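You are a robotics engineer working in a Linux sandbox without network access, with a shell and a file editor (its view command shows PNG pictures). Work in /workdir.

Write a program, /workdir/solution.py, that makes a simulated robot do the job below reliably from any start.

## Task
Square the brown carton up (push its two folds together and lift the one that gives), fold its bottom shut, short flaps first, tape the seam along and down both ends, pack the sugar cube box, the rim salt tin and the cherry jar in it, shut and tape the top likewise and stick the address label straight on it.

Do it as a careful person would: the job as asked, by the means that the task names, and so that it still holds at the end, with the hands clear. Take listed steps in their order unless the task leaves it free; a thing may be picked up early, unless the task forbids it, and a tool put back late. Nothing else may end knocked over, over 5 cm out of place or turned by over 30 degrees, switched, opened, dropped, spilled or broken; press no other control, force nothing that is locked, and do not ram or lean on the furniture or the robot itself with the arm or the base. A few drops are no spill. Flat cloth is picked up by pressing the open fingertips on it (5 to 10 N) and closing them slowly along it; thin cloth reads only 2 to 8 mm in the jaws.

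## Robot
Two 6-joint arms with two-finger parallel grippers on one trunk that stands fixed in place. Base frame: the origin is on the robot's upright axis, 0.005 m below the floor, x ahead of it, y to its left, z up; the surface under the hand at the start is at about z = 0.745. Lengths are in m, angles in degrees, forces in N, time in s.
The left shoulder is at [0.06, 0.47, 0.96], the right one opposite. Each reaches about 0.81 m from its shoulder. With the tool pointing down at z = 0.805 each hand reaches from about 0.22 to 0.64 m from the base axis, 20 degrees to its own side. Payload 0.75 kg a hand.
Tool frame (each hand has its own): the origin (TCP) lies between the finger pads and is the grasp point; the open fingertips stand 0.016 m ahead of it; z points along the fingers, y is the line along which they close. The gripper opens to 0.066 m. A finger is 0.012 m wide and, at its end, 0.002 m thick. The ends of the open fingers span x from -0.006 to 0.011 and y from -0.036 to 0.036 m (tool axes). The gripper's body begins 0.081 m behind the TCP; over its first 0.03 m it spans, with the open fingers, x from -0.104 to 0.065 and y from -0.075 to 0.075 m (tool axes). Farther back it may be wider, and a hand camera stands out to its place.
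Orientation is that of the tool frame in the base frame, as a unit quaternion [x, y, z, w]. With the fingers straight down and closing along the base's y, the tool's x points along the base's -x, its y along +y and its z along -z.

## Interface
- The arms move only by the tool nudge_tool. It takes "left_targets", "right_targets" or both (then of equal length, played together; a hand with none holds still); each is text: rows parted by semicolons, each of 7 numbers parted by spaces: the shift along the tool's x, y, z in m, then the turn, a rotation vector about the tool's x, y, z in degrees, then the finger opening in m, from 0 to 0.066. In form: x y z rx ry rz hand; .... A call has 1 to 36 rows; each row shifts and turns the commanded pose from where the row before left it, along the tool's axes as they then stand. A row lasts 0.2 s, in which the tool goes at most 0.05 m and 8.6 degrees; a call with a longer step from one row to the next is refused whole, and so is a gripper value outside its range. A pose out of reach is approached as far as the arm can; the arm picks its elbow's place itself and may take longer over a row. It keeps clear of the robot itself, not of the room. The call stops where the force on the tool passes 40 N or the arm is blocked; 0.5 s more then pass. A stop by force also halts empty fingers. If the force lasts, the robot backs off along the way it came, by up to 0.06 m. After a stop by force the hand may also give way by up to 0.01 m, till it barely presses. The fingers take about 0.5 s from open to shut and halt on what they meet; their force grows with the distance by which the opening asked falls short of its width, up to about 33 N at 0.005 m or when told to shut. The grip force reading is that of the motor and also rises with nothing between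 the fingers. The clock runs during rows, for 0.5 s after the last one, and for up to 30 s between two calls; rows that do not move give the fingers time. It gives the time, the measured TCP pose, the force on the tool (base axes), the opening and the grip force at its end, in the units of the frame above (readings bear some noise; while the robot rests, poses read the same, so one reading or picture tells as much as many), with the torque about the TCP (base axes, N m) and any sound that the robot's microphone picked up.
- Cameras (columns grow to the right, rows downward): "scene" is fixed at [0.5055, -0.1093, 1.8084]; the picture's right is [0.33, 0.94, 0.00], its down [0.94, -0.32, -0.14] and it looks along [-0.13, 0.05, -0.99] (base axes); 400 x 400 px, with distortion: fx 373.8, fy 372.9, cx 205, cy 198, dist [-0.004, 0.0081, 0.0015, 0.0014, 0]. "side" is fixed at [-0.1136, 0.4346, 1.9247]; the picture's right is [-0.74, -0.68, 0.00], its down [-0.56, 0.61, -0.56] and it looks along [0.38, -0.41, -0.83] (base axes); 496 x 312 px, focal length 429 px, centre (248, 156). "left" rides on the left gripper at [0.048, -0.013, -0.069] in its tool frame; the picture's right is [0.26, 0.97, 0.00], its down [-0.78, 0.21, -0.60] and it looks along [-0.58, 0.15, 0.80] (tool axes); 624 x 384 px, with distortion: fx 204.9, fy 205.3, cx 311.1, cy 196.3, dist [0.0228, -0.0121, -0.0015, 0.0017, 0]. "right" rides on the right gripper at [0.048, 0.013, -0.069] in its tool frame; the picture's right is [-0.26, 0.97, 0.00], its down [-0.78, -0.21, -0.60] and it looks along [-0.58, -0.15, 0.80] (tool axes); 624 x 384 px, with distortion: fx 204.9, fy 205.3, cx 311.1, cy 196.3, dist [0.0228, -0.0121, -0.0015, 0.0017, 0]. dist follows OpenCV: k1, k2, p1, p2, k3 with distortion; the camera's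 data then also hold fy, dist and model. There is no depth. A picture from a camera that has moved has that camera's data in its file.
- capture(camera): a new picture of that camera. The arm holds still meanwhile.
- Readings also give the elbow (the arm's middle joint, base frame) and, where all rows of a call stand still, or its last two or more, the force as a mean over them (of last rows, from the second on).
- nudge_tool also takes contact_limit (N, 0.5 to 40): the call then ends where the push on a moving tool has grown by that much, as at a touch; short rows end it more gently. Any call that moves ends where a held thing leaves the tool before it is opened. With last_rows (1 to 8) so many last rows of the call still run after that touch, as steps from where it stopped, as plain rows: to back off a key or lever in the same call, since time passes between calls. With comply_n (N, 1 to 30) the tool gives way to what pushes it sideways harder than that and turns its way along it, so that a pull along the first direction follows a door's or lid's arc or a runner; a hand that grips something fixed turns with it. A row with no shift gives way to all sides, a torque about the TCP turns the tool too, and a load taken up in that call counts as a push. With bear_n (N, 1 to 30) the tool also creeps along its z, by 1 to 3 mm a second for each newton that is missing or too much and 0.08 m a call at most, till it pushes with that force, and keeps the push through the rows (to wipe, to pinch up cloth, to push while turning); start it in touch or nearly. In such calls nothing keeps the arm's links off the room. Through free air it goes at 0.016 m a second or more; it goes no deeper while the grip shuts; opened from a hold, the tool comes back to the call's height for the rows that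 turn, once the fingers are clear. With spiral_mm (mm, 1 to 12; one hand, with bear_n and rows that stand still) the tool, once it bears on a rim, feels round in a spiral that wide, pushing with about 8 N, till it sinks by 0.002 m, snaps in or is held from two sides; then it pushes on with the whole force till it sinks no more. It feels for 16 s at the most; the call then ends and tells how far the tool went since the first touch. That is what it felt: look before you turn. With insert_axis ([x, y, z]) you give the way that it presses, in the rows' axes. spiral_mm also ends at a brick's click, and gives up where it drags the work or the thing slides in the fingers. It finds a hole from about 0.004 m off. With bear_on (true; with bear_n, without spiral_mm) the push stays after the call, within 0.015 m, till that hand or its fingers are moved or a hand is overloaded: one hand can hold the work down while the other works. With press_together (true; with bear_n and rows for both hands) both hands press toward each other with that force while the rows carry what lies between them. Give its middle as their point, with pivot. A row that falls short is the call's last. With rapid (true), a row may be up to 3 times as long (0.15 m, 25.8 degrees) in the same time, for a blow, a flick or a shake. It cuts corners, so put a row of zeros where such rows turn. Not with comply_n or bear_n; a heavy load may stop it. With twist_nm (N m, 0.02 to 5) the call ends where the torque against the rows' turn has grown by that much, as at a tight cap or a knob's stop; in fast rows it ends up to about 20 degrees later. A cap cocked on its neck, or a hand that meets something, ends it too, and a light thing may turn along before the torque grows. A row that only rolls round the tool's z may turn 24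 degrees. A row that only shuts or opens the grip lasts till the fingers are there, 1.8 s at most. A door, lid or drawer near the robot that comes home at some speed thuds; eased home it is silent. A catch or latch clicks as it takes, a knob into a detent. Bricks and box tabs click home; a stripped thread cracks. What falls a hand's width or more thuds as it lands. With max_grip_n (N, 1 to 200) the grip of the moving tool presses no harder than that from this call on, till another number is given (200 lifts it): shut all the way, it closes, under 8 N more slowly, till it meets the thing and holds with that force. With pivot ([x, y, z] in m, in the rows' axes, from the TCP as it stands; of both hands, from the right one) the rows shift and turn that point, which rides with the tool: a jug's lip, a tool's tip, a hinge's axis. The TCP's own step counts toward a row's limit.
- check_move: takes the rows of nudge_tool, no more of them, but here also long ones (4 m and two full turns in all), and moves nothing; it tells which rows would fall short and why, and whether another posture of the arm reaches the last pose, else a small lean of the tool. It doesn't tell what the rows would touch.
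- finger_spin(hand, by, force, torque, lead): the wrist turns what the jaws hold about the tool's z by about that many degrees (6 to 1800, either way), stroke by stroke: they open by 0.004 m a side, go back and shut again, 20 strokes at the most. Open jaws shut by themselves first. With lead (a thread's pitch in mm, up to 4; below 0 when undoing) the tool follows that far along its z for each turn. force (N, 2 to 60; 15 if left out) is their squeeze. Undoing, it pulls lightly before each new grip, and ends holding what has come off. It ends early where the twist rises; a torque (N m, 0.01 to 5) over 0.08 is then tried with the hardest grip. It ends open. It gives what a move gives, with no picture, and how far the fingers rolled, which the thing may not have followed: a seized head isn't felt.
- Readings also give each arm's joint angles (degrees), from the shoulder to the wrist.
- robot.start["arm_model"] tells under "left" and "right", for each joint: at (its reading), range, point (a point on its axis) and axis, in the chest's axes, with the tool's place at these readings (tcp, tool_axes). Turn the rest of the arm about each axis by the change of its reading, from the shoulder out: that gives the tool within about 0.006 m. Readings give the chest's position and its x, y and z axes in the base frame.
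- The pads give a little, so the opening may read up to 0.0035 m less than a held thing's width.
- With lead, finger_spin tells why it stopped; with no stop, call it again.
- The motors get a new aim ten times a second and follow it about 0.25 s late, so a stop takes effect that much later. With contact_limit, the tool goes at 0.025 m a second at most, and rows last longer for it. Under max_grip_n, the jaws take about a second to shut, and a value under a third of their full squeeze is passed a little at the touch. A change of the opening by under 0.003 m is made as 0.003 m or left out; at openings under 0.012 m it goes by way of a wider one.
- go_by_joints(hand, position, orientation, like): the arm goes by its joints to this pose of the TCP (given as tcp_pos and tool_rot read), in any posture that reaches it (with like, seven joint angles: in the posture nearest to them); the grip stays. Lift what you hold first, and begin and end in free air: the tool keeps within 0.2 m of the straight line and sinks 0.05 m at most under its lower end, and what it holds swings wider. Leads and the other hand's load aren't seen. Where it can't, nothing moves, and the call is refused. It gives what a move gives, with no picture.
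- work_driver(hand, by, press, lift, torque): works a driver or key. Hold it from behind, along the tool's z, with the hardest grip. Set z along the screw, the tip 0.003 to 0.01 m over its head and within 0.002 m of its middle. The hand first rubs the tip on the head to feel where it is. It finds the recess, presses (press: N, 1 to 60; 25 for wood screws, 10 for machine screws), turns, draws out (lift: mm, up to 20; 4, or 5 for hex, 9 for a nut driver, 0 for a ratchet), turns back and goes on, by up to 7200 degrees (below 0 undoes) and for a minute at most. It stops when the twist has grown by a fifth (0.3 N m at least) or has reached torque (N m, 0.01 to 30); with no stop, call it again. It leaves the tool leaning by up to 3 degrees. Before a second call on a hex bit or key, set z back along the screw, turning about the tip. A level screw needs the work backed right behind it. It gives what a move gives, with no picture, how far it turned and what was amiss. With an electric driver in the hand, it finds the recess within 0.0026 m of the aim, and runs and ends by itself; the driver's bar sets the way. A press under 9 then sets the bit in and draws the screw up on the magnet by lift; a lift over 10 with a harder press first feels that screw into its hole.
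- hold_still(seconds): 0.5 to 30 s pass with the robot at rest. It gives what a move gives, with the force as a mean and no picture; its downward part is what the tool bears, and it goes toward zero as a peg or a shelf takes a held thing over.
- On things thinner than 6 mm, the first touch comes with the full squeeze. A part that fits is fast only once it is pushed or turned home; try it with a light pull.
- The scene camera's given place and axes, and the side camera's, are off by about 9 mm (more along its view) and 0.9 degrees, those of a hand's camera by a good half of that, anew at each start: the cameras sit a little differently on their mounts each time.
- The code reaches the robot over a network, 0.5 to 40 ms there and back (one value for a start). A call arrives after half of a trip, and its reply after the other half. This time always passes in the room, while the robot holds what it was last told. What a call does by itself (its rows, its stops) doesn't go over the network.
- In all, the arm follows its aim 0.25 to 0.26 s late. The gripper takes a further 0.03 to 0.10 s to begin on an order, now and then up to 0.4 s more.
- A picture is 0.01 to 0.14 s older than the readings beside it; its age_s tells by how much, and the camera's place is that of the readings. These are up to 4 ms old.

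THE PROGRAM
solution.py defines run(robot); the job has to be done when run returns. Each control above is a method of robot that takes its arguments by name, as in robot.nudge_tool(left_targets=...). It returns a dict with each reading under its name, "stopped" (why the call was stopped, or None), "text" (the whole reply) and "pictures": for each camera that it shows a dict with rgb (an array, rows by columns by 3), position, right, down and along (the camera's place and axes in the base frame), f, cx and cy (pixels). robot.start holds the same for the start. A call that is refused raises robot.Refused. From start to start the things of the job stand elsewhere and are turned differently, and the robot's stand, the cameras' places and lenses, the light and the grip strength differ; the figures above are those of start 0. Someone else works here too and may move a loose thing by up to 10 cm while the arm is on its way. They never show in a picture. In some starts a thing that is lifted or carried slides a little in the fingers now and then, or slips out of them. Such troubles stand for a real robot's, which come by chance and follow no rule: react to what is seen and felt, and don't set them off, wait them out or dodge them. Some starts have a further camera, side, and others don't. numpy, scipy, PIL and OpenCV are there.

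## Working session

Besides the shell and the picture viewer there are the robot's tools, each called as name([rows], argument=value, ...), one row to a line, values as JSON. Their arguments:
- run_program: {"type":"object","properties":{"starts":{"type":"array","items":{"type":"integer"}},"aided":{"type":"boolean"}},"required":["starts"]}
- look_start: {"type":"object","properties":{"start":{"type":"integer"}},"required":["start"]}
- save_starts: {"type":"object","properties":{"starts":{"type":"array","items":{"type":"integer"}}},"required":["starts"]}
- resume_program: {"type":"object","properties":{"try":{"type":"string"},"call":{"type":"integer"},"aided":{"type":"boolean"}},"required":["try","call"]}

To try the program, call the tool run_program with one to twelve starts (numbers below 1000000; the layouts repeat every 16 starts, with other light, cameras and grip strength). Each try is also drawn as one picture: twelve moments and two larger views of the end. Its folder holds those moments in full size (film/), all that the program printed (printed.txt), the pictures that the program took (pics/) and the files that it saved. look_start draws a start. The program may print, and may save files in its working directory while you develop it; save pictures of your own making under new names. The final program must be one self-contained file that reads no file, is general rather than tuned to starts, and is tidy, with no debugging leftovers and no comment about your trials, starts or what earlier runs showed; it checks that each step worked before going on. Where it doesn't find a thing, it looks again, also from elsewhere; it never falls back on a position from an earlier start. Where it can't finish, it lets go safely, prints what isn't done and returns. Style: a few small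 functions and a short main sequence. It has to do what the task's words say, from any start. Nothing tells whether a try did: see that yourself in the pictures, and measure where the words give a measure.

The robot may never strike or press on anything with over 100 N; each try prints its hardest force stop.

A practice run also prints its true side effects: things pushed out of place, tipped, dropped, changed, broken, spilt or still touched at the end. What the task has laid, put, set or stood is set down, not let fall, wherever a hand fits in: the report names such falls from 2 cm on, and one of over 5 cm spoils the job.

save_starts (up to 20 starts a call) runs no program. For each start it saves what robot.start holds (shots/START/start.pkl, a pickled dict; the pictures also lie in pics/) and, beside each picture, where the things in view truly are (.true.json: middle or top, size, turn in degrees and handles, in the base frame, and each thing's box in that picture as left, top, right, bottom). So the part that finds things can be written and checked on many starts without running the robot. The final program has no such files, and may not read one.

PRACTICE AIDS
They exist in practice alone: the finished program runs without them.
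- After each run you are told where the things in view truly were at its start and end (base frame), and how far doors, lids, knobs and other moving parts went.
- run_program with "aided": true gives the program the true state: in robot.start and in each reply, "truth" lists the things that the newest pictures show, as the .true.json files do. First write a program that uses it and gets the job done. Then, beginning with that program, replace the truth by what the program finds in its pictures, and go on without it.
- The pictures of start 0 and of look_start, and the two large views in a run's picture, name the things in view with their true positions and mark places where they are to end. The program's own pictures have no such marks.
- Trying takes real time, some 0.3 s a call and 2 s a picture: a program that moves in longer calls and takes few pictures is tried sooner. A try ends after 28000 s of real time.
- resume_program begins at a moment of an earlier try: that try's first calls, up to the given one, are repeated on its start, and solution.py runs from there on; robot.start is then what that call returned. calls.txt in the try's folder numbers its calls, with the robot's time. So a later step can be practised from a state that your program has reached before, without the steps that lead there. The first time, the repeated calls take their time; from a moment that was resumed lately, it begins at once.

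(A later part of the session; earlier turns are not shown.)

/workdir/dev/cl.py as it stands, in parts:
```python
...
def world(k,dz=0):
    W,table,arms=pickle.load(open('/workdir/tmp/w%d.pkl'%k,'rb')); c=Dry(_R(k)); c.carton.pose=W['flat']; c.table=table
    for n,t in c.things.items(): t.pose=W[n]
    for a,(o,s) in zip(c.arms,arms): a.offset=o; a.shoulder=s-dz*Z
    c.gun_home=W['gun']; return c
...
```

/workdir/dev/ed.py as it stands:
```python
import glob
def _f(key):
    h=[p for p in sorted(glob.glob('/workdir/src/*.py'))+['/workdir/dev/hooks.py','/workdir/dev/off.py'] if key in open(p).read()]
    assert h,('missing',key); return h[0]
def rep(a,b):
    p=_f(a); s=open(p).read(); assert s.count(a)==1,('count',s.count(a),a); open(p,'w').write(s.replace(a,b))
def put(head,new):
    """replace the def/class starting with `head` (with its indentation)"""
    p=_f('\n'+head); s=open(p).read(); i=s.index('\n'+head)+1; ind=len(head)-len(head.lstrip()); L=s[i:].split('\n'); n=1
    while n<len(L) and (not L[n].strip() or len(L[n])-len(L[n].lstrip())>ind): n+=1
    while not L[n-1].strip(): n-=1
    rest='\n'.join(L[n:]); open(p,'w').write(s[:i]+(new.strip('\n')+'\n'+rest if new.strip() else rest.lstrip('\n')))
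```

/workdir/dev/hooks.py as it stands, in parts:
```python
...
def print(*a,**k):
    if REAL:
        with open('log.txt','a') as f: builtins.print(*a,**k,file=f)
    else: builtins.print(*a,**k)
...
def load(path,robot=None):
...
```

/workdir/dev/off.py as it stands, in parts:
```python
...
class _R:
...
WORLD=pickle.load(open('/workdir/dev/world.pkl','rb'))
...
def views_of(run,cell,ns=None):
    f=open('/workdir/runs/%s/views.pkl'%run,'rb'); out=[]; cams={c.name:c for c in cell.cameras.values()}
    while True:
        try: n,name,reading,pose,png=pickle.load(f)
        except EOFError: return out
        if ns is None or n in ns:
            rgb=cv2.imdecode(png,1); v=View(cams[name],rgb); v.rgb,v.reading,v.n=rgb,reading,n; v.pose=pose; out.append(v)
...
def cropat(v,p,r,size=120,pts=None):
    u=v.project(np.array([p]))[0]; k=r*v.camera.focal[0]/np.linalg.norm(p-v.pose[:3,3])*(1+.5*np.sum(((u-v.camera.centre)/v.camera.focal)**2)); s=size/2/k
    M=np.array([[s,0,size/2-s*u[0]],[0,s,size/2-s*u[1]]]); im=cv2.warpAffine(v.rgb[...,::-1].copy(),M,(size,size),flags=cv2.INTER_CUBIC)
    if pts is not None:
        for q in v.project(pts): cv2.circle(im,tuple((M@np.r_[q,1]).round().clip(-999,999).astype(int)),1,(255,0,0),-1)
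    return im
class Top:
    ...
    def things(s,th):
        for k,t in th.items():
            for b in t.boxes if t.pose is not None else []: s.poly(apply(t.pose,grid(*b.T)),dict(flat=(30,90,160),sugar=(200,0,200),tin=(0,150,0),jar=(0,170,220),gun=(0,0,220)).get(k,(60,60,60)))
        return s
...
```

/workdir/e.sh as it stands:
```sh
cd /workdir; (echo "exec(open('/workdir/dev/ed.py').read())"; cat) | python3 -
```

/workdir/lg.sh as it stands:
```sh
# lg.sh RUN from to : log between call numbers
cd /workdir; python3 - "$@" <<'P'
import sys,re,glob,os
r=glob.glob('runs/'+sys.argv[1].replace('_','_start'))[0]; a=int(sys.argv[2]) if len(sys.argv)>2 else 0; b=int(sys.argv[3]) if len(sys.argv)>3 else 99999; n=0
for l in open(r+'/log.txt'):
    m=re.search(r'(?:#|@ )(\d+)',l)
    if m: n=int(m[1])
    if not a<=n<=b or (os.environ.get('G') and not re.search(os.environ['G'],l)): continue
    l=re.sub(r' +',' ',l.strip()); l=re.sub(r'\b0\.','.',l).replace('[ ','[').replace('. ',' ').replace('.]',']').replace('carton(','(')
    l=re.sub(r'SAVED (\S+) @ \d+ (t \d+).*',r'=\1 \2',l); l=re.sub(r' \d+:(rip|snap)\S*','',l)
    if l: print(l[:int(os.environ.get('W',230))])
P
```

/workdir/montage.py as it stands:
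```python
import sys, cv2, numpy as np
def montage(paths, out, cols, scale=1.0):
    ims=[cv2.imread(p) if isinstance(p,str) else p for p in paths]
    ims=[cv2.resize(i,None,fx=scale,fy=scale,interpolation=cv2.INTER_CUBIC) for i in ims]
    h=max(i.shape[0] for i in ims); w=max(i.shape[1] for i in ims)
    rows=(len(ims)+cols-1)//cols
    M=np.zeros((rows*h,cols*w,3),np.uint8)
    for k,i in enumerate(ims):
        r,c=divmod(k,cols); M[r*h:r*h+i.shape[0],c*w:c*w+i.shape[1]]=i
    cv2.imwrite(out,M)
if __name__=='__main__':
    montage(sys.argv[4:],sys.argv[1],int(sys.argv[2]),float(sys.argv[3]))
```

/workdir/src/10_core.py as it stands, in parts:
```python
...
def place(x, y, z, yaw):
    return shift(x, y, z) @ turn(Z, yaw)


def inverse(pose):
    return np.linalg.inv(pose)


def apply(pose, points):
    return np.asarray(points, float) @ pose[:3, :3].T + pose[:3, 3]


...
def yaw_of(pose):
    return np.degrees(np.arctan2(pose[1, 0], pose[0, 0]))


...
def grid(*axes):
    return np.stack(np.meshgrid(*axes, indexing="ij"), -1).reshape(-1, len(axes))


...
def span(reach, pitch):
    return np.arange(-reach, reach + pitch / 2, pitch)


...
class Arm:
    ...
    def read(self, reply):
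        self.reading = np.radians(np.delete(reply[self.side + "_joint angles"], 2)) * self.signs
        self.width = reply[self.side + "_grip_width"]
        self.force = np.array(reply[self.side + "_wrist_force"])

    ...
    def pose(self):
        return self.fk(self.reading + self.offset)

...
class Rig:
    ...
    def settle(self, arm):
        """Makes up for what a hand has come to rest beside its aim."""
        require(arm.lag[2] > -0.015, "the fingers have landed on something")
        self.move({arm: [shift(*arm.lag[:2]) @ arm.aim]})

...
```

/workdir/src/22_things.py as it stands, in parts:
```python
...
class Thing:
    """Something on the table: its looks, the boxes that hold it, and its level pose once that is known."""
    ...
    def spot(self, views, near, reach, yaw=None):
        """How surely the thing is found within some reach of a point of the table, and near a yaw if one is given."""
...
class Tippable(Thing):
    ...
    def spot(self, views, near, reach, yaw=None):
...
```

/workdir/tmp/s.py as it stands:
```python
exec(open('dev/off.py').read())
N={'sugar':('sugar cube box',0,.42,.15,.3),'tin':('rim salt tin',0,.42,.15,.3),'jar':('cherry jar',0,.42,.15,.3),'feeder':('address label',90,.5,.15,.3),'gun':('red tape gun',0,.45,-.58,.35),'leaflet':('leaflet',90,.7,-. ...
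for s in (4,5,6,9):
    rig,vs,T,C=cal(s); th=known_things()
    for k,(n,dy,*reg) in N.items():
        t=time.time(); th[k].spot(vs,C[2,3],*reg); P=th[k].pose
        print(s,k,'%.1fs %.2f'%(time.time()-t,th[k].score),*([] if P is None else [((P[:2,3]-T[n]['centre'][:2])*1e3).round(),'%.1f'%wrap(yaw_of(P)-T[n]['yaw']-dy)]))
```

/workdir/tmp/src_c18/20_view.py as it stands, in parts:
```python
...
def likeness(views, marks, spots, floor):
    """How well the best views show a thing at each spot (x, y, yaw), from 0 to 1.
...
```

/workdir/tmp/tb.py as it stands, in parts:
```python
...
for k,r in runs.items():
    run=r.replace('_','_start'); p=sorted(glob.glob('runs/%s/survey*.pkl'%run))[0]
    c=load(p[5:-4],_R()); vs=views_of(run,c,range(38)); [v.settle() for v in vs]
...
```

```bash
cd /workdir; W=400 sh lg.sh 142_270 0 38 | head -20; ls runs/142_start270/ | head -30; cat src/20_view.py
```

```text
spot carton .90 (.344 -.087 -2) [5 6] -1; spot box .57 (.652 -.100 -138) [412 -255] -47; spot tin .74 (.393 .072 0) [5 -1] ; spot jar .79 (.473 .055 0) [2 -2] ; spot feeder .83 (.458 .176 -2) [7 -4] -1; spot gun .94 (.344 -.531 7) [-3 -2] -2; spot leaflet .78 (.727 -.202 1) [12 -15] 2;=survey37 t 45
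calls.txt
crease206.pkl
fail524.pkl
fail542.pkl
fail560.pkl
fail578.pkl
fail596.pkl
film
film.png
joints.pkl
loc139.pkl
loc172.pkl
loc189.pkl
loc206.pkl
loc234.pkl
loc268.pkl
loc340.pkl
loc371.pkl
loc403.pkl
loc450.pkl
loc46.pkl
loc497.pkl
loc523.pkl
loc541.pkl
loc559.pkl
loc577.pkl
loc595.pkl
loc82.pkl
log.txt
pack_one450.pkl


# ---------------------------------------------------------------- cameras

class Camera:
    """A camera, its seat (on the tool, or in the room if it has no arm) and the tone in which it shows card."""

    def __init__(self, name, start, arm=None):
        data = start["pictures"][name]
        self.name, self.arm, self.card = name, arm, None
        self.focal = np.array([data["f"], data.get("fy", data["f"])])
        self.centre = np.array([data["cx"], data["cy"]]) - 0.5
        self.dist = np.array(data.get("dist", np.zeros(5)), float)
        self.seat = shift(*data["position"])
        self.seat[:3, :3] = Rotation.from_matrix(np.column_stack([data["right"], data["down"], data["along"]])).as_matrix()
        if arm:
            self.seat = inverse(arm.pose) @ self.seat

    def look(self, robot):
        return View(self, robot.capture(camera=self.name)["pictures"][self.name]["rgb"])


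class View:
    """One picture, as logarithms of its colours, and the place it was taken from."""

    def __init__(self, camera, rgb):
        self.camera = camera
        self.tone = np.log(cv2.GaussianBlur(rgb.astype(np.float32), (0, 0), 0.8) + 6)
        self.reading = camera.arm and camera.arm.reading
        self.settle()

    def settle(self):
        """Places the view by what is now known about its camera and arm."""
        arm = self.camera.arm
        self.pose = arm.fk(self.reading + arm.offset) @ self.camera.seat if arm else self.camera.seat

    @cached_property
    def figure(self):
        """How much each pixel looks like what is sought: card, unless set otherwise. The robot counts as unknown."""
        relative = self.tone - self.camera.card
        card = np.clip(1 + (relative[..., 0] - relative[..., 2]) / 0.36, -0.1, 1.1)
        dark = ((relative[..., 0] < -0.55) & (card < 0.45)).astype(np.uint8)
        card[cv2.dilate(cv2.erode(dark, np.ones((5, 5))), np.ones((9, 9))) > 0] = np.nan
        return card

    def project(self, points):
        x, y, z = np.moveaxis((points - self.pose[:3, 3]) @ self.pose[:3, :3], -1, 0)
        x, y = np.where(z > 0.01, (x, y), 9) / np.maximum(z, 0.01)
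        k1, k2, p1, p2, k3 = self.camera.dist
        r = np.minimum(x * x + y * y, 4)
        gain = 1 + r * (k1 + r * (k2 + r * k3)) + 2 * np.clip(p1 * y + p2 * x, -0.1, 0.1)
        return np.stack([x * gain + p2 * r, y * gain + p1 * r], -1) * self.camera.focal + self.camera.centre


def sample(image, pixels):
    """The image's values at any array of pixels; not a number outside it."""
    flat = np.clip(pixels, -9, 9999).astype(np.float32).reshape(-1, pixels.shape[-2], 2)
    values = cv2.remap(image, flat, None, cv2.INTER_LINEAR, borderValue=(np.nan,) * 4)
    return values.reshape(pixels.shape[:-1] + image.shape[2:])


def outline(view, corners):
    """Points along the silhouette of a convex body, as mixes of its corners, with their outward normals."""
    rays = corners - view.pose[:3, 3]
    ahead = unit(np.sum(rays / np.linalg.norm(rays, axis=1)[:, None], 0))
    across = np.linalg.svd([ahead])[2][1:]
    ring = cv2.convexHull((rays @ across.T / np.maximum(rays @ ahead, 1e-3)[:, None]).astype(np.float32),
                          returnPoints=False)[:, 0]
    single, mixes, steps = np.eye(len(corners)), [], []
    lengths = np.linalg.norm(corners[ring] - corners[np.roll(ring, 1)], axis=1)
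    for a, b, count in zip(ring, np.roll(ring, 1), lengths // min(0.012, 0.9 * lengths.max())):
        for share in np.linspace(0.05, 0.95, int(count)):
            mixes.append(single[a] + share * (single[b] - single[a]))
            steps.append(0.001 * unit(corners[b] - corners[a]))
    points = np.array(mixes) @ corners
    pixels = view.project(points)
    normals = (view.project(points + steps) - pixels)[:, ::-1] * (1, -1)
    outward = pixels - view.project(0.99 * points + 0.01 * corners.mean(0))
    normals *= (np.sign(np.sum(normals * outward, 1)) / (np.linalg.norm(normals, axis=1) + 1e-9))[:, None]
    return np.array(mixes), pixels, normals


def figure_edges(view, corners, reach):
    """Where the figure ends in a picture, within `reach` pixels of the body's expected silhouette."""
    mixes, pixels, normals = outline(view, corners)
    steps = np.arange(-reach - 3, reach + 3.1, 0.5)
    profiles = sample(view.figure, pixels[:, None] + normals[:, None] * steps[:, None])
    falls = np.nan_to_num(sliding_window_view(profiles, 13, axis=1) @ np.sign(np.arange(6, -7, -1)) / 6)
    best = np.argmax(falls - 0.15 * np.abs(steps[6:-6]) / max(reach, 10), 1)
    seen = falls.max(1) > 0.5
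    return mixes[seen], (pixels + normals * steps[6:-6][best, None])[seen], normals[seen]


def fit_edges(views, body, spread, reaches, further=list):
    """Fits the numbers that `body` turns into corners to the figure's edges. Gives them, and how many edge points agree."""
    guess = np.zeros(len(spread))
    for reach in reaches:
        found = [figure_edges(view, body(guess * spread), reach) for view in views]

        def misses(trial):
            corners = body(trial * spread)
            return [np.sum((view.project(mixes @ corners) - pixels) * normals, 1)
                    for view, (mixes, pixels, normals) in zip(views, found)]

        def costs(trial):
            miss = np.hstack(misses(trial)) / max(0.7, reach / 6)
            return np.r_[np.sign(miss) * np.sqrt(np.log1p(miss ** 2)), trial, further()]

        guess = least_squares(costs, guess, max_nfev=8).x
    return guess * spread, np.sum(np.abs(np.hstack(misses(guess))) < 2)


# ---------------------------------------------------------------- finding things by their looks

WARM, RED, GREEN, YELLOW, BRIGHT = np.array([[1, 0, -1], [1, -1, 0], [-1, 1, 0], [0, 1, -1], [0, 1, 0]], np.float32)
ROUND = [np.nan]


def ring(radius, z, x=0.0, y=0.0, count=16):
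    angles = np.arange(count) * 2 * np.pi / count
    return np.c_[x + radius * np.cos(angles), y + radius * np.sin(angles), np.full(count, z)]


def arc(radius, z, degrees):
    return np.array([radius * heading(yaw) + z * Z for yaw in np.linspace(-degrees, degrees, 9)])


def line(x0, x1, y, z, count=8):
    return np.linspace((x0, y, z), (x1, y, z), count)


def border(x0, x1, y0, y1, z, gap):
    """Points just inside the sides of a level rectangle, and points just outside them."""
    xs, ys = np.linspace(x0, x1, 7)[1:-1], np.linspace(y0, y1, 7)[1:-1]
    return [np.r_[grid(xs, (y0 - out, y1 + out), [z]), grid((x0 - out, x1 + out), ys, [z])] for out in (-gap, gap)]


def likeness(views, marks, spots, floor):
    """How well the best views show a thing at each spot (x, y, yaw), from 0 to 1.

    A mark is two rows of points on the thing, the colour in which the first should exceed the second
    (None: any), and by how much. The marks of a round thing turn to face each view."""
    scores = np.ones((len(views), len(spots)))
    for score, view in zip(scores, views):
        facing = np.arctan2(view.pose[1, 3] - spots[:, 1:2], view.pose[0, 3] - spots[:, :1])
        yaws = np.where(np.isnan(spots[:, 2:]), facing, np.radians(spots[:, 2:]))
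        alive, cos, sin = np.arange(len(spots)), np.cos(yaws), np.sin(yaws)
        for inner, outer, colour, contrast in marks:
            x, y, z = np.r_[inner, outer].T
            for i in np.array_split(alive, 1 + len(alive) // 2000) if len(alive) else []:
                points = [spots[i, :1] + cos[i] * x - sin[i] * y, spots[i, 1:2] + sin[i] * x + cos[i] * y,
                          floor + z + 0 * cos[i]]
                tones = sample(view.tone, view.project(np.stack(points, -1)))
                step = np.nan_to_num(tones[:, :len(inner)] - tones[:, len(inner):])
                step = np.abs(step).max(-1) if colour is None else step @ colour
                score[i] *= np.tanh(np.maximum(1.25 * step / contrast - 0.25, 0)).mean(1)
            alive = np.flatnonzero(score)
    return np.sort(scores ** (1 / len(marks)), 0)[-3:].mean(0)


def search(views, marks, floor, xs, ys, yaws):
    """The pose at which a thing shows best in a region, and its likeness there. The first two marks guide the search."""
    spots = grid(xs, ys, yaws)
    scores = likeness(views, marks[:2], spots, floor)
    around = grid(*[(axis[1] - axis[0]) * np.array([-1, 0, 1]) if len(axis) > 1 else [0] for axis in (xs, ys, yaws)])
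    for keep, scale in ((400, 0.33), (40, 0.33), (20, 0.2), (10, 0.12), (5, 0.07), (3, 0.04)):
        spots = (spots[np.argsort(scores)[-keep:], None] + scale * around).reshape(-1, 3)
        scores = likeness(views, marks, spots, floor)
    x, y, yaw = spots[np.argmax(scores)]
    return place(x, y, floor, np.nan_to_num(yaw)), scores.max()
```

```bash
cd /workdir; cat > tmp/a.py <<'E'
exec(open('dev/off.py').read())
c=load('142_start270/survey37',_R())
vs=views_of('142_start270',c,range(38)); [v.settle() for v in vs]
g=c.things['sugar']; z=g.pose[2,3]
false=g.pose.copy()
print(len(vs))
s=Thing.spot(g,vs,np.array([.24,.155,z]),.05); print(s,g.pose[:3,3],yaw_of(g.pose))
for P in (g.pose,false):
    sp=np.array([[P[0,3],P[1,3],yaw_of(P)]])
    print([round(float(likeness([v],g.marks,sp,z)[0]),2) for v in vs])
    print([round(float(likeness([v],g.marks[:2],sp,z)[0]),2) for v in vs])
ims=[cropat(v,g.pose[:3,3]+[0,0,.02],.07,140) for v in vs if v.camera.name!='right']
ims2=[cropat(v,false[:3,3]+[0,0,.02],.07,140) for v in vs if v.camera.name!='right']
cv2.imwrite('tmp/a.png',np.vstack([np.hstack(ims),np.hstack(ims2)]))
E
python3 tmp/a.py; grep -ho "spot box [0-9.]* ([^)]*) \[[^]]*\]" runs/1[1-4]*_start*/log.txt | head -0; for r in runs/1{16,17,20,35,42}_start*; do head -c 900 $r/log.txt | grep -o "spot [a-z ]*box [0-9.]*" | head -1 | awk -v r=$r '{n=split(r,a,"start"); printf "%d:%s ", a[2]%16, $NF}'; done
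```

```text
18
  spot box 0.82 (0.246 0.154 -92)
0.8163785806303898 [0.246 0.154 0.743] -92.25000000000003
[0.0, 0.0, 0.81, 0.0, 0.69, 0.91, 0.0, 0.0, 0.0, 0.69, 0.0, 0.73, 0.48, 0.0, 0.64, 0.0, 0.0, 0.69]
[0.0, 0.0, 0.89, 0.0, 0.46, 0.89, 0.0, 0.0, 0.0, 0.55, 0.0, 0.66, 0.3, 0.0, 0.64, 0.0, 0.0, 0.46]
[0.0, 0.0, 0.0, 0.0, 0.34, 0.0, 0.07, 0.16, 0.34, 0.0, 0.56, 0.0, 0.0, 0.0, 0.57, 0.0, 0.59, 0.34]
[0.0, 0.0, 0.0, 0.0, 0.26, 0.0, 0.01, 0.13, 0.33, 0.0, 0.79, 0.0, 0.0, 0.0, 0.69, 0.07, 0.75, 0.28]
0:0.82 4:0.78 7:0.92 11:0.87 12:0.78 13:0.90 3:0.91 1:0.88 9:0.88 10:0.85 6:0.86 7:0.84 1:0.79 2:0.83 5:0.84 8:0.76 9:0.91 10:0.87 11:0.84 12:0.84 14:0.82 15:0.84 12:0.78 15:0.83 0:0.74 1:0.80 2:0.80 3:0.90 4:0.84 5:0.92 6:0.90 7:0.93 8:0.85 9:0.86 12:0.83 15:0.74 12:0.81 4:0.86 6:0.85 9:0.92 13:0.87 14:0.87 15:0.88 0:0.82 3:0.89 7:0.91 8:0.78 10:0.84 11:0.80 12:0.71 13:0.90 14:0.57 15:0.75 0:0.81 1:0.76 2:0.80 3:0.84 4:0.84 5:0.89 7:0.90 
```

View /workdir/tmp/a.png

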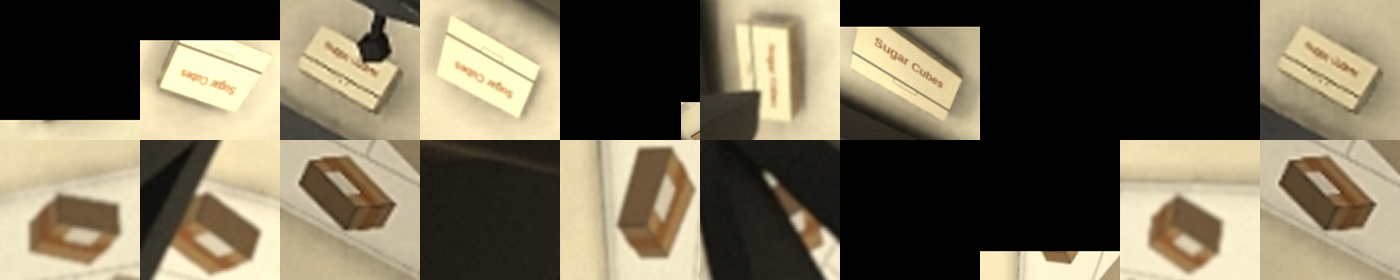

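```bash
cd /workdir; cat > tmp/a.py <<'E'
exec(open('dev/off.py').read())
import time
for run in sys.argv[1:]:
    c=load(run+'/'+os.path.basename(glob.glob('runs/%s/survey*.pkl'%run)[0])[:-4],_R())
    k=int(run.split('start')[1])%16
    vs=views_of(run,c,range(38)); [v.settle() for v in vs]
    g=c.things['sugar']; z=g.pose[2,3]; true=WORLD[k]['sugar']
    t=time.time()
    steps=span(.32,g.pitch); xs,ys,yaws=.45+steps,.18+steps,g.yaws
    spots=grid(xs,ys,yaws); scores=likeness(vs,g.marks[:2],spots,z)
    def rank():
        near=(np.hypot(*(spots[:,:2]-true[:2,3]).T)<.025)&(np.abs((spots[:,2]-yaw_of(true)+180)%360-180)<16)
        if not near.any(): return 'lost'
        b=scores[near].max(); return '%.2f r%d (false %.2f)'%(b,(scores>b).sum(),scores[~near].max(initial=0))
    out=[rank()]
    ar=grid(*[(axis[1]-axis[0])*np.array([-1,0,1]) for axis in (xs,ys,yaws)])
    t1=time.time()-t
    s0,c0=spots,scores
    spots=spots[np.argsort(scores)[-10000:]]; scores=likeness(vs,g.marks,spots,z); out.append('full:'+rank()); spots,scores=s0,c0
    for keep,scale in ((400,.33),(40,.33)):
        spots=(spots[np.argsort(scores)[-keep:],None]+scale*ar).reshape(-1,3); scores=likeness(vs,g.marks,spots,z); out.append(rank())
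    print(run,k,'%.0fs'%t1,' | '.join(out))
E
python3 tmp/a.py 142_start270 142_start268 142_start271 142_start273 & python3 tmp/a.py  142_start267 142_start269 142_start272 142_start274; wait
```

```text
142_start267 11 3s 0.52 r57 (false 0.74) | full:0.49 r3 (false 0.49) | 0.78 r0 (false 0.58) | 0.79 r0 (false 0.00)
142_start269 13 3s 0.65 r0 (false 0.56) | full:0.70 r0 (false 0.50) | 0.85 r0 (false 0.59) | 0.85 r0 (false 0.00)
142_start272 0 3s 0.56 r65 (false 0.80) | full:0.59 r0 (false 0.53) | 0.80 r0 (false 0.57) | 0.80 r0 (false 0.57)
142_start274 2 4s 0.60 r3 (false 0.69) | full:0.73 r0 (false 0.63) | 0.75 r0 (false 0.69) | 0.75 r0 (false 0.69)
142_start270 14 3s 0.44 r419 (false 0.82) | full:0.40 r163 (false 0.51) | lost | lost
142_start268 12 3s 0.61 r17 (false 0.76) | full:0.61 r0 (false 0.54) | 0.70 r0 (false 0.59) | 0.70 r0 (false 0.59)
142_start271 15 3s 0.06 r21751 (false 0.67) | full:lost | lost | lost
142_start273 1 3s 0.36 r332 (false 0.78) | full:0.50 r6 (false 0.60) | 0.70 r0 (false 0.61) | 0.70 r0 (false 0.61)
```

```bash
cd /workdir; cat > tmp/a.py <<'E'
exec(open('dev/off.py').read())
import time
for run in sys.argv[1:]:
    c=load(run+'/'+os.path.basename(glob.glob('runs/%s/survey*.pkl'%run)[0])[:-4],_R())
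    k=int(run.split('start')[1])%16
    vs=views_of(run,c,range(38)); [v.settle() for v in vs]
    line_=[]
    for name in ('sugar','tin','jar'):
        g=c.things[name]; z=g.pose[2,3]; true=g.pose if (run,name)!=('142_start270','sugar') else place(.246,.154,z,-92)
        steps=span(.32,g.pitch); xs,ys,yaws=.45+steps,.18+steps,g.yaws
        spots=grid(xs,ys,yaws); scores=likeness(vs,g.marks[:2],spots,z)
        near=(np.hypot(*(spots[:,:2]-true[:2,3]).T)<.012)&~(np.abs((spots[:,2]-yaw_of(true)+180)%360-180)>14)
        r=(scores>scores[near].max()).sum()
        far=np.hypot(*(spots[:,:2]-true[:2,3]).T)>.06
        spots,scores=spots[far],scores[far]
        ar=grid(*[(axis[1]-axis[0])*np.array([-1,0,1]) if len(axis)>1 else [0] for axis in (xs,ys,yaws)])
        for keep,scale in ((2000,.33),(100,.33),(20,.2),(10,.12)):
            spots=(spots[np.argsort(scores)[-keep:],None]+scale*ar).reshape(-1,3); scores=likeness(vs,g.marks,spots,z)
        b=spots[scores.argmax()]; rel=apply(inverse(c.things['leaflet'].pose),[b[0],b[1],z])
        ts=likeness(vs,g.marks,np.array([[*true[:2,3],np.nan if g.round else yaw_of(true)]]),z)[0]
        line_.append('%s %.2f r%d F%.2f'%(name[0],ts,r,scores.max())+(' (%.2f %.2f) L(%.2f %.2f)'%(*b[:2],*rel[:2]) if scores.max()>.35 else ''))
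    print(run[-3:],k,' | '.join(line_).replace('0.','.'),flush=True)
E
R=$(cd runs; ls -d 142_start* 135_start*); python3 tmp/a.py $(echo $R | cut -d' ' -f1-12) > tmp/o1.txt & python3 tmp/a.py $(echo $R | cut -d' ' -f13-24) > tmp/o2.txt; wait; cat tmp/o1.txt tmp/o2.txt; python3 - <<'E'
import pickle,numpy as np
W=pickle.load(open('/workdir/dev/world.pkl','rb'))
for n in ('sugar','tin','jar','feeder','leaflet'):
    P=np.array([W[k][n][:2,3] for k in W]); print(n,P.min(0).round(2),P.max(0).round(2),len(P))
E
```

```text
236 12 s .81 r6 F.56 (.45 .01) L(-.37 .38) | t .86 r0 F.27 | j .77 r0 F.26
244 4 s .86 r1 F.51 (.42 .02) L(-.36 .32) | t .80 r0 F.35 | j .79 r0 F.28
246 6 s .85 r36 F.61 (.60 -.05) L(-.04 .16) | t .63 r0 F.23 | j .84 r0 F.24
249 9 s .92 r4 F.51 (.38 -.02) L(-.38 .23) | t .86 r0 F.27 | j .84 r0 F.14
253 13 s .87 r1 F.45 (.38 -.02) L(-.41 .24) | t .82 r0 F.22 | j .80 r0 F.20
254 14 s .87 r33 F.56 (.65 -.10) L(-.07 .10) | t .75 r0 F.34 | j .83 r0 F.23
255 15 s .88 r35 F.55 (.73 -.12) L(-.03 .15) | t .79 r1 F.25 | j .76 r0 F.19
256 0 s .82 r59 F.56 (.69 -.14) L(-.07 .11) | t .63 r0 F.27 | j .82 r0 F.17
259 3 s .89 r9 F.60 (.73 -.13) L(-.07 .11) | t .85 r0 F.17 | j .83 r0 F.30
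263 7 s .91 r1 F.47 (.43 -.07) L(-.30 .32) | t .57 r0 F.35 | j .77 r0 F.11
264 8 s .78 r26 F.55 (.76 -.14) L(-.06 .10) | t .75 r1 F.08 | j .81 r0 F.35 (.32 .12) L(-.43 .45)
266 10 s .84 r1 F.45 (.42 .13) L(-.35 .55) | t .79 r0 F.16 | j .80 r0 F.35 (.42 .12) L(-.35 .54)
267 11 s .80 r57 F.52 (.40 -.03) L(-.37 .34) | t .73 r0 F.30 | j .79 r0 F.24
268 12 s .71 r17 F.50 (.45 .01) L(-.38 .39) | t .73 r0 F.33 | j .76 r0 F.26
269 13 s .90 r0 F.48 (.38 -.02) L(-.42 .23) | t .91 r0 F.13 | j .81 r0 F.20
270 14 s .81 r419 F.57 (.65 -.10) L(-.07 .10) | t .74 r0 F.33 | j .79 r0 F.24
271 15 s .75 r88 F.53 (.40 .09) L(-.50 .29) | t .71 r0 F.18 | j .81 r0 F.27
272 0 s .81 r65 F.56 (.70 -.14) L(-.07 .11) | t .59 r0 F.26 | j .79 r0 F.15
273 1 s .76 r332 F.60 (.66 -.14) L(-.06 .12) | t .62 r0 F.31 | j .66 r0 F.14
274 2 s .80 r3 F.54 (.57 .17) L(-.27 .43) | t .94 r0 F.15 | j .81 r0 F.27
275 3 s .84 r22 F.60 (.74 -.14) L(-.06 .11) | t .79 r0 F.15 | j .79 r0 F.23
276 4 s .84 r1 F.53 (.42 .03) L(-.36 .33) | t .72 r0 F.39 (.42 .01) L(-.36 .30) | j .78 r0 F.16
277 5 s .89 r44 F.52 (.33 .14) L(-.41 .43) | t .87 r0 F.27 | j .81 r0 F.28
279 7 s .90 r0 F.46 (.33 -.02) L(-.40 .34) | t .57 r0 F.32 | j .80 r0 F.10
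sugar [ 0.22 -0.04] [0.56 0.25] 22
tin [0.28 0.01] [0.57 0.34] 22
jar [ 0.23 -0.05] [0.58 0.26] 22
feeder [ 0.43 -0.02] [0.66 0.18] 22
leaflet [ 0.62 -0.45] [ 0.85 -0.16] 22
```

```bash
cd /workdir; rm -rf tmp/src_c19; cp -r src tmp/src_c19; sh e.sh <<'E'
rep("""    for keep, scale in ((400, 0.33), (40, 0.33), (20, 0.2), (10, 0.12), (5, 0.07), (3, 0.04)):""",
"""    many = 40 + len(spots) // 500
    for keep, scale in ((10 * many, 0.33), (many, 0.33), (20, 0.2), (10, 0.12), (5, 0.07), (3, 0.04)):""")
E
W=170 sh lg.sh 142_272 395 640 | grep -v "felt\|carried\|^spot" | head -50; echo; W=170 sh lg.sh 142_274 430 520 | grep -v "felt\|carried" | head -30
```

```text
#406 LOC (.392 -.172 -46) moved (.001 .006 2) skew -5 hits [120] err [8 -5 2] yaw .5 roll 0 tilt .0 th 92 fl 89 89 90 90 | 0 0 2 0
=shut406 t 689
?room_to_tape 0s [(.392 -.172 -46) 118 0] room 15; ?take_gun 0s no; plan move_it_away 0s room 15 [(.411 -.613 7)]
plan remove 0s room 15 [shove_gun gun(.381 -.613 7) (.411 -.613 7) 90 0]
#431 gun believed [2 - 32] -.0 true [-2 -5 35] in -.8 out -.4 w 21.8
plan run_tape 0s room 15 [(.392 -.172 -46) 118 0]
#437 gun believed [1 - 32] -.7 true [-4  37] in -.9 out -1.0 w 21.8
#439 run_ta r[2 1 -5] err [8 -5 2] yaw .4 roll 0 tilt -.0 th 92 fl 90 90 90 90 | 0 ? 2 ?
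#444 run_ta r[-1 1 10] err [8 -5 2] yaw .5 roll 0 tilt .0 th 92 fl 90 90 90 90 | 0 ? 2 0
#448 run_ta l[1 1 3] err [8 -5 2] yaw .4 roll 0 tilt -.0 th 92 fl 90 90 90 90 | 0 ? ? 0
#454 run_ta r[-6  1] err [8 -4 2] yaw .6 roll 0 tilt -.0 th 92 fl 90 90 90 90 | 0 ? ? 1
#457 run_ta r[-2 2 -2] err [8 -4 2] yaw .6 roll 0 tilt -.0 th 92 fl 90 90 90 90 | 0 ? ? 1
#459 run_ta r[-3 2 -4] err [8 -4 2] yaw .6 roll 0 tilt -.0 th 92 fl 90 90 90 90 | 0 ? ? 1
#463 run_ta l[-1 - -6] err [7 -4 2] yaw .6 roll 0 tilt -.0 th 92 fl 90 90 90 90 | 0 ? ? 1
#479 LOC (.394 -.177 -45) moved (.005 -.001 2) skew -1 hits [209] err [2 -3 2] yaw -1.1 roll 0 tilt -.0 th 92 fl 90 90 90 90 | 0 ? 1 1
shows .99
=tape479 t 850
?work_on_the_carton 3s [(.380 -.205 -82) 1] room 10; plan slide 0s room 12 [(.394 -.177 -45) (.380 -.205 -82) 1 9 45]
#508 LOC (.382 -.203 -84) moved (-.001 .002 -2) skew -2 hits [228] err [4 -2 2] yaw -.7 roll 0 tilt -.0 th 92 fl 89 89 90 90 | 0 0 0 ?
?turn_it_over 1s [(.382 -.203 -84)] room 4; plan roll_over 0s room 4 [(.382 -.203 -84) (.382 -.203 -84) [0 -.017] .02 0 90]
#538 LOC (.393 -.202 -83) moved (-.001 .012 1) skew 2 hits [212, 175] err [4 -2 -82] yaw -.7 roll 180 tilt -.0 th 92 fl 89 89 ? 90 | 0 0 0 1
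shows .06
=turn_upright538 t 957
?move_good 0s no; ?move_good 0s no; plan move_it_away 0s room 12 [(.270 .030 0)]
plan remove 0s room 15 [move_good tin(.379 .248 0) (.270 .030 0) 0 0 90]
#555 left tin [ -3 3] yaw -99 w 63.7 65.9
plan move_good 0s room 12 [tin(.270 .030 0) (.383 -.121 -83) 1 0 115 .23]
#576 left tin [5 2 1] yaw -99 w 63.7 63.7
#585 LOC (.393 -.202 -83) moved (.000 -.001 -0) skew 2 hits [210] err [4 -1 2] yaw -.5 roll 180 tilt -.0 th 92 fl 89 89 ? 90 | 0 0 0 1
=pack_one585 t 1054
?move_good 0s no; ?move_good 0s [jar(.385 .108 0) (.403 -.283 -113) 1 30 53 .23] room 12; plan move_good 0s room 12 [jar(.385 .108 0) (.403 -.283 -113) 1 30 53 .23]
#602 left jar [3 6 1] yaw -57 w 63.7 59.8
#611 LOC (.393 -.202 -83) moved (.000 .000 -0) skew 2 hits [231] err [4 -1 2] yaw -.5 roll 180 tilt -.0 th 92 fl 89 89 ? 90 | 0 0 0 1
=pack_one611 t 1120
?move_good 0s no; ?stand_aside 0s no; ?work_on_the_carton 0s [(.380 -.255 -82) 1] room 9; plan slide 0s room 9 [(.393 -.202 -83) (.380 -.255 -82) -1 45 30]
#640 LOC (.383 -.254 -82) moved (-.000 .003 0) skew 2 hits [201] err [5 -1 2] yaw -.0 roll 180 tilt -.0 th 92 fl 89 89 ? 90 | 0 0 0 1
?stand_aside 0s [(.383 -.254 -82)] room 15; ?move_good 0s no; plan move_it_away 1s room 10 [(.300 .030 90)]
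plan remove 0s room 10 [move_good box(.504 .000 19) (.300 .030 90) 1 0 62]

#435 left tin [4 7 -3] yaw 70 w 63.6 64.0
#444 LOC (.378 -.184 -81) moved (.001 .002 1) skew 2 hits [177] err [1 -10 -2] yaw -1.6 roll -180 tilt -.0 th 92 fl 89 89 ? 90 | 0 0 0 1
=pack_one444 t 828
?move_good 0s no; plan move_it_away 4s room 4 [(.330 .000 0)]
plan remove 1s room 4 [move_good jar(.586 .194 0) (.330 .000 40) 0 300 75]
spot jar .89 (.589 .196 0) [6 7]
#458 nudge_tool stopped in row 9 (left hand): the force on the tool passed its limit at 40 N (the readings are from after the stop); the commanded pose is now the measure
#462 nudge_tool stopped in row 3 (left hand): the force on the tool passed its limit at 40 N (the readings are from after the stop); the commanded pose is now the measure
#466 nudge_tool stopped in row 3 (left hand): the force on the tool passed its limit at 40 N (the readings are from after the stop); the commanded pose is now the measure
#470 nudge_tool stopped in row 3 (left hand): the force on the tool passed its limit at 40 N (the readings are from after the stop); the commanded pose is now the measure
#474 nudge_tool stopped in row 3 (left hand): the force on the tool passed its limit at 40 N (the readings are from after the stop); the commanded pose is now the measure
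FAILED a move was cut short ['pack_one', 'pack', 'move_away', 'perform', 'remove', 'h', 'move_good', 'move', 'move', 'play', 'play', 'require']
#477 err [2 -9 -2] yaw -1.7 roll -180 tilt -.0 th 92 fl 89 89 90 90 | 8 0 0 -1
=fail477 t 877
#500 LOC (.377 -.184 -81) moved (.001 -.001 -0) skew 2 hits [186] err [2 -9 -2] yaw -.9 roll -180 tilt -.0 th 92 fl 89 89 ? 90 | 1 0 0 -1
?move_good 0s no; plan move_it_away 4s room 5 [(.330 .000 0)]
plan remove 1s room 5 [move_good jar(.589 .196 0) (.330 .000 40) 0 300 75]
spot jar .87 (.594 .194 0) [6 8]
#517 left jar [-6 - -2] yaw 17 w 59.6 64.0
plan move_good 0s room 12 [jar(.330 .000 0) (.390 -.265 -51) 1 330 53 .23]
spot jar .76 (.331 -.000 0) [5 4]
```

```bash
cd /workdir; sed -n 105,428p src/10_core.py
```

```text
    return pose @ turn(Z, 180 * (pose[:3, 0] @ other[:3, 0] < 0))


def apart(a, b):
    """Distance and angle between two poses."""
    step = inverse(a) @ b
    return np.linalg.norm(step[:3, 3]), np.degrees(np.linalg.norm(rotvec(step)))


def divide(starts, routes, step, degrees):
    """Cuts routes of equal length into the same number of short straight steps."""
    fine = [[] for _ in routes]
    for goals in zip(*routes):
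        count = 1 + int(max(max(np.divide(apart(a, b), (step, degrees))) for a, b in zip(starts, goals)))
        for poses, a, b in zip(fine, starts, goals):
            poses += [between(a, b, (i + 1) / count) for i in range(count)]
        starts = goals
    return fine


def grid(*axes):
    return np.stack(np.meshgrid(*axes, indexing="ij"), -1).reshape(-1, len(axes))


def around(pose, xs, ys, yaws=(0,)):
    """Poses shifted and turned from a pose in all these ways, the nearest first."""
    changes = sorted(grid(xs, ys, yaws), key=lambda change: np.linalg.norm(change * (1, 1, 0.003)))
    return [shift(x, y) @ turn(Z, yaw, pose[:3, 3]) @ pose for x, y, yaw in changes]


def span(reach, pitch):
    return np.arange(-reach, reach + pitch / 2, pitch)


# ---------------------------------------------------------------- arms

UPPER_ARM, FOREARM, HAND = np.array([0.05955, 0.0, 0.3]), 0.3, 0.1997
JOINT_LOW = np.radians([-170, -98, 12, -171, -101, -171])
JOINT_HIGH = np.radians([170, 69.5, 161, 171, 122, 171])
PUSHING_ELBOW = np.radians(52)
FRICTION = np.radians([0.17, 1.12, 0.55, 0.2, 0.25, 0.2])
SAG = np.radians([0, 0.2, 0.125, 0.8, 0.45, 0])
STIFFNESS = np.array([160.0, 230.0, 400.0, 72.0, 110.0, 20.0])
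FINGER_BALLS = np.array([(side * x, radius, z, radius) for side in (-1, 1) for x, z, radius in
                         ((0.005, 0.014, 0.002), (0.007, -0.004, 0.005), (0.01, -0.024, 0.009), (0.017, -0.054, 0.014))])
HAND_BALLS = [(x, y, -0.09, 0.015) for x in (-0.01, 0.01) for y in (-0.06, -0.03, 0.03, 0.06)] + [
    (0.054, -0.013, -0.084, 0.015), (0.054, 0.013, -0.084, 0.015), (-0.085, 0, -0.117, 0.03),
    (-0.005, 0, -0.125, 0.033), (-0.005, 0, -0.165, 0.033), (0, 0, -0.2, 0.035)]
NO_LOAD = 0.0, np.zeros((1, 4))


def spin(axis, angle):
    c, s = np.cos(angle), np.sin(angle)
    return np.array([[[1, 0, 0], [0, c, -s], [0, s, c]],
                     [[c, 0, s], [0, 1, 0], [-s, 0, c]],
                     [[c, -s, 0], [s, c, 0], [0, 0, 1]]][axis])


class Arm:
    """Kinematics and servo model of one arm. Joint angles are true ones: reading plus offset.

    Its load is a mass and balls (x, y, z, radius) in the tool's frame, the first at the centre of gravity."""

    def __init__(self, side, start):
        self.side = side
        self.signs = np.array([-1, 1, 1, -1, 1, -1]) if side == "left" else np.ones(6)
        self.shoulder = np.add(start["chest position"], start["arm_model"][side]["point"][1])
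        self.offset = np.zeros(6)
        self.load, self.cargo, self.held, self.taken = NO_LOAD, None, None, None
        self.grip = OPEN
        self.read(start)
        self.restart()

    def read(self, reply):
        self.reading = np.radians(np.delete(reply[self.side + "_joint angles"], 2)) * self.signs
        self.width = reply[self.side + "_grip_width"]
        self.force = np.array(reply[self.side + "_wrist_force"])

    def restart(self):
        self.sent, self.goal = self.fk(self.reading), self.reading.copy()
        self.drift, self.push = np.zeros(6), np.zeros(3)

    @property
    def q(self):
        return self.goal + self.offset

    @property
    def aim(self):
        return self.fk(self.q)

    @property
    def pose(self):
        return self.fk(self.reading + self.offset)

    @property
    def lag(self):
        return (self.aim - self.pose)[:3, 3]

    @property
    def lost_load(self):
        return self.load is not NO_LOAD and self.width < self.grip + 0.005

    def chain(self, q):
        """Tool pose, a point on each joint's axis, and the axes."""
        waist = spin(2, q[0])
        elbow = self.shoulder + waist @ spin(1, q[1]) @ UPPER_ARM
        fore = waist @ spin(1, q[1] + q[2] - np.pi / 2)
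        wrist = elbow + FOREARM * fore[:, 0]
        hand = fore @ spin(0, q[3]) @ spin(1, q[4])
        pose = shift(*(wrist + HAND * hand[:, 0]))
        pose[:3, :3] = hand @ spin(0, q[5]) @ spin(1, np.pi / 2)
        points = np.array([self.shoulder, self.shoulder, elbow, wrist, wrist, wrist])
        return pose, points, np.array([Z, waist[:, 1], waist[:, 1], fore[:, 0], hand[:, 1], hand[:, 0]])

    def fk(self, q):
        return self.chain(q)[0]

    def balls(self, q):
        """Balls that fill the forearm, the hand and its load."""
        pose, points, _ = self.chain(q)
        finger = FINGER_BALLS + (0, self.grip / 2, 0, 0)
        balls = np.vstack([finger, finger * (1, -1, 1, 1), HAND_BALLS, self.load[1]])
        forearm = np.linspace(points[3], points[2], 8)[1:5]
        return np.r_[np.c_[apply(pose, balls[:, :3]), balls[:, 3]], np.c_[forearm, [0.028] * 4]]

    def leeway(self, path):
        """About how far the hand could stray from a path before a joint reached its end or the wrist came straight."""
        q = np.array(path) - self.offset
        bend = np.min(q[:, 4] * np.sign(q[0, 4])) - 0.06
        return min(0.2 * np.min([q - JOINT_LOW, JOINT_HIGH - q]), 0.2 * bend,
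                   1 - np.cos((q[:, 2].min() - JOINT_LOW[2]) / 2))

    def postures(self, pose):
        """The joint angles that give a pose, with the wrist bent either way."""
        wrist = pose[:3, 3] - HAND * pose[:3, 2] - self.shoulder
        out, span, upper = np.hypot(*wrist[:2]), np.linalg.norm(wrist), np.linalg.norm(UPPER_ARM)
        if not 0.1 < span < upper + FOREARM:
            return []
        lean = np.arctan2(out, wrist[2]) - np.arccos((upper ** 2 + span ** 2 - FOREARM ** 2) / (2 * upper * span))
        a, b = np.arctan2(wrist[1], wrist[0]), lean - np.arctan2(UPPER_ARM[0], UPPER_ARM[2])
        c = (np.arctan2(out - upper * np.sin(lean), wrist[2] - upper * np.cos(lean)) - b) % (2 * np.pi)
        m = (spin(2, a) @ spin(1, b + c - np.pi / 2)).T @ pose[:3, :3] @ spin(1, -np.pi / 2)
        both = np.array([[a, b, c, np.arctan2(s * m[1, 0], -s * m[2, 0]), s * np.arccos(np.clip(m[0, 0], -1, 1)),
                          np.arctan2(s * m[0, 1], s * m[0, 2])] for s in (1, -1)])
        return [q for q in both if np.all((q - self.offset > JOINT_LOW) & (q - self.offset < JOINT_HIGH))]

    def ik(self, pose, near=None):
        """The posture for a pose that continues from `near`; None if there is none."""
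        near = self.q if near is None else near
        return next((q for q in self.postures(pose) if abs(q[3] - near[3]) < np.pi / 2 and abs(q[5] - near[5]) < 2), None)

    def follows(self, q, route):
        """Whether the arm can go along the whole route from posture q."""
        for pose in divide([self.fk(q)], [route], 0.05, 12)[0]:
            q = self.ik(pose, q)
            if q is None:
                return False
        return True

    def entry(self, route):
        """The nearest posture from which the whole route can be followed."""
        for q in sorted(self.postures(route[0]), key=lambda q: np.abs(q - self.q).sum()):
            if self.follows(q, route):
                return q
        raise Failed("the %s arm does not reach" % self.side)

    def climb(self, q, height):
        """Postures that take the hand from q straight up to a height, with the wrist held stiff."""
        path = [q]
        for _ in range(25):
            pose, points, axes = self.chain(path[-1])
            rise = min(height - min(pose[2, 3], points[3, 2]), 0.035)
            if rise < 0.005:
                break
            rates = np.cross(axes[:3], pose[:3, 3] - points[:3])
            change = np.linalg.solve(rates @ rates.T + 0.001 * np.eye(3), rates @ Z * rise)
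            path.append(np.clip(path[-1] + np.r_[change, 0, 0, 0], JOINT_LOW + self.offset, JOINT_HIGH + self.offset))
        return path

    def order(self, q):
        """The pose to command so that the joints come to rest at q despite friction and weight."""
        pose, points, axes = self.chain(q)
        elbow, wrist = points[2], points[3]
        links = [(0.79, 0.25 * self.shoulder + 0.75 * elbow, 2), (0.73, 0.38 * elbow + 0.62 * wrist, 3),
                 (0.67, apply(pose, [-0.01, 0, -0.114]), 6)]

        def torque(mass, centre, joints=6):
            return 9.81 * mass * np.sum(np.cross(points - centre, Z) * axes, 1) * (np.arange(6) < joints)

        self.drift = np.clip(self.drift + (q - self.q) / np.radians(0.1), -1, 1)
        self.goal = q - self.offset
        strain = torque(self.load[0], apply(pose, self.load[1][0, :3])) - np.cross(axes, pose[:3, 3] - points) @ self.push
        sag = SAG * sum(torque(*link) for link in links) + strain / STIFFNESS
        return self.fk(np.minimum(self.goal + self.drift * FRICTION - sag, JOINT_HIGH + 0.007))

    def rows(self, order, count):
        """Rows of nudge_tool that take the commanded pose to `order`."""
        start, rows = self.sent, []
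        for i in range(count):
            step = inverse(self.sent) @ between(start, order, (i + 1) / count)
            rows.append(" ".join("%.6f" % v for v in (*step[:3, 3], *np.degrees(rotvec(step)), self.grip)))
            self.sent = self.sent @ step
        return rows


class Rig:
    """Both arms, moved in true base coordinates."""

    def __init__(self, robot):
        self.robot = robot
        self.arms = self.left, self.right = Arm("left", robot.start), Arm("right", robot.start)

    def note(self, reply):
        for arm in self.arms:
            arm.read(reply)
        return reply

    def wait(self):
        self.note(self.robot.hold_still(seconds=0.5))

    def send(self, paths, gently=False, **options):
        """Has the robot run joint paths together, gently in slow, short bursts. False if it stops short."""
        rows, burst = {arm: [] for arm in paths}, 3 if gently else 36
        for i in range(max(map(len, paths.values()))):
            goals = {arm: path[min(i, len(path) - 1)] for arm, path in paths.items()}
            swing = max(np.abs(q - arm.q).max() for arm, q in goals.items()) / np.radians(10)
            orders = {arm: arm.order(q) for arm, q in goals.items()}
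            count = 1 + int(max(swing, *(max(np.divide(apart(arm.sent, orders[arm]), (0.049, 8.5))) for arm in paths)))
            for arm in paths:
                rows[arm] += arm.rows(orders[arm], count * (1 + gently))
        for i in range(0, max(map(len, rows.values())), burst):
            targets = {arm.side + "_targets": ";".join(rows[arm][i:i + burst]) for arm in paths}
            reply = self.note(self.robot.nudge_tool(**targets, **options))
            if reply["stopped"] or "out of reach" in reply["text"]:
                return False
        return True

    def play(self, paths, **options):
        """Runs joint paths together. After a stop, which mere friction can cause, it goes on gently while it gets on."""
        headways = []
        while not self.send(paths, bool(headways), **options):
            paths = {arm: paths.get(arm, [arm.q]) for arm in self.arms}
            for arm in self.arms:
                self.resync(arm)
            require(not any(arm.lost_load for arm in paths), "something has slipped out of the fingers")
            headways.append(max(np.argmin(np.abs(np.subtract(path, arm.q)).sum(1)) for arm, path in paths.items()))
            require(np.sum(np.less(headways, 2)) < 4, "a move was cut short")
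            paths = {arm: path[min(headways[-1], len(path) - 1):] for arm, path in paths.items()}

    def jump(self, arm, q):
        """Lets the robot find its own way to a posture. False if it finds none."""
        before = arm.goal, arm.drift
        pose = arm.order(q)
        try:
            self.note(self.robot.go_by_joints(hand=arm.side, position=pose[:3, 3].tolist(),
                                              orientation=Rotation.from_matrix(pose[:3, :3]).as_quat().tolist(),
                                              like=np.insert(np.degrees(arm.goal) * arm.signs, 2, 0).tolist()))
        except self.robot.Refused:
            arm.goal, arm.drift = before
            return False
        arm.sent = pose
        return True

    def resync(self, arm):
        """Makes the commanded pose known, where the arm now stands."""
        push = arm.push
        arm.restart()
        self.jump(arm, arm.q)
        if push.any():
            arm.push = push
            self.send({arm: [arm.q]})

    def trace(self, routes, step, degrees):
        """Joint paths that take each tool along straight lines through its list of poses."""
        paths = {arm: [arm.q] for arm in routes}
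        for arm, poses in zip(routes, divide([arm.aim for arm in routes], list(routes.values()), step, degrees)):
            for pose in poses:
                paths[arm].append(arm.ik(pose, paths[arm][-1]))
                if paths[arm][-1] is None:
                    raise Failed("the %s arm does not reach" % arm.side)
        return {arm: path[1:] + path[-1:] for arm, path in paths.items()}

    def move(self, routes, step=0.01, degrees=5.0):
        self.play(self.trace(routes, step, degrees))

    def swing(self, goals, degrees=6.0):
        """Takes each arm to its joint angles by turning all joints evenly."""
        count = 1 + int(max(np.abs(q - arm.q).max() for arm, q in goals.items()) / np.radians(degrees))
        self.play({arm: [*np.linspace(arm.q, q, count + 1)[1:], q] for arm, q in goals.items()})

    def rise(self, *arms, height=CLEAR):
        self.play({arm: arm.climb(arm.q, height) for arm in arms})

    def park(self, arm):
        """Takes a hand out of the other's way."""
        self.rise(arm)
        self.swing({arm: arm.q * (0, 1, 1, 1, 1, 1)})

    def enter(self, routes, height=CLEAR):
        """Brings each hand to the first pose of its route, in a posture that suits all of it."""
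        self.descend({arm: arm.entry(route) for arm, route in routes.items()}, height)

    def descend(self, goals, height=CLEAR):
        """Takes each arm to its joint angles from above."""
        self.rise(*goals, height=height)
        descents = {arm: arm.climb(q, height)[::-1] for arm, q in goals.items()}
        for arm, path in descents.items():
            if path[0][4] * arm.q[4] > 0.05 or not self.jump(arm, path[0]):
                self.swing({arm: path[0]})
        self.play(descents)

    def settle(self, arm):
        """Makes up for what a hand has come to rest beside its aim."""
        require(arm.lag[2] > -0.015, "the fingers have landed on something")
        self.move({arm: [shift(*arm.lag[:2]) @ arm.aim]})

    def jaws(self, arm, width, force=200):
        arm.grip = width
        self.play({arm: [arm.q] * 3}, max_grip_n=force)

    def bear(self, arm, newtons):
        """Has a hand press down where it stands, until told otherwise."""
        for arm.push in np.linspace(arm.push, -newtons * Z, 3)[1:]:
            self.move({arm: [arm.aim]})
```

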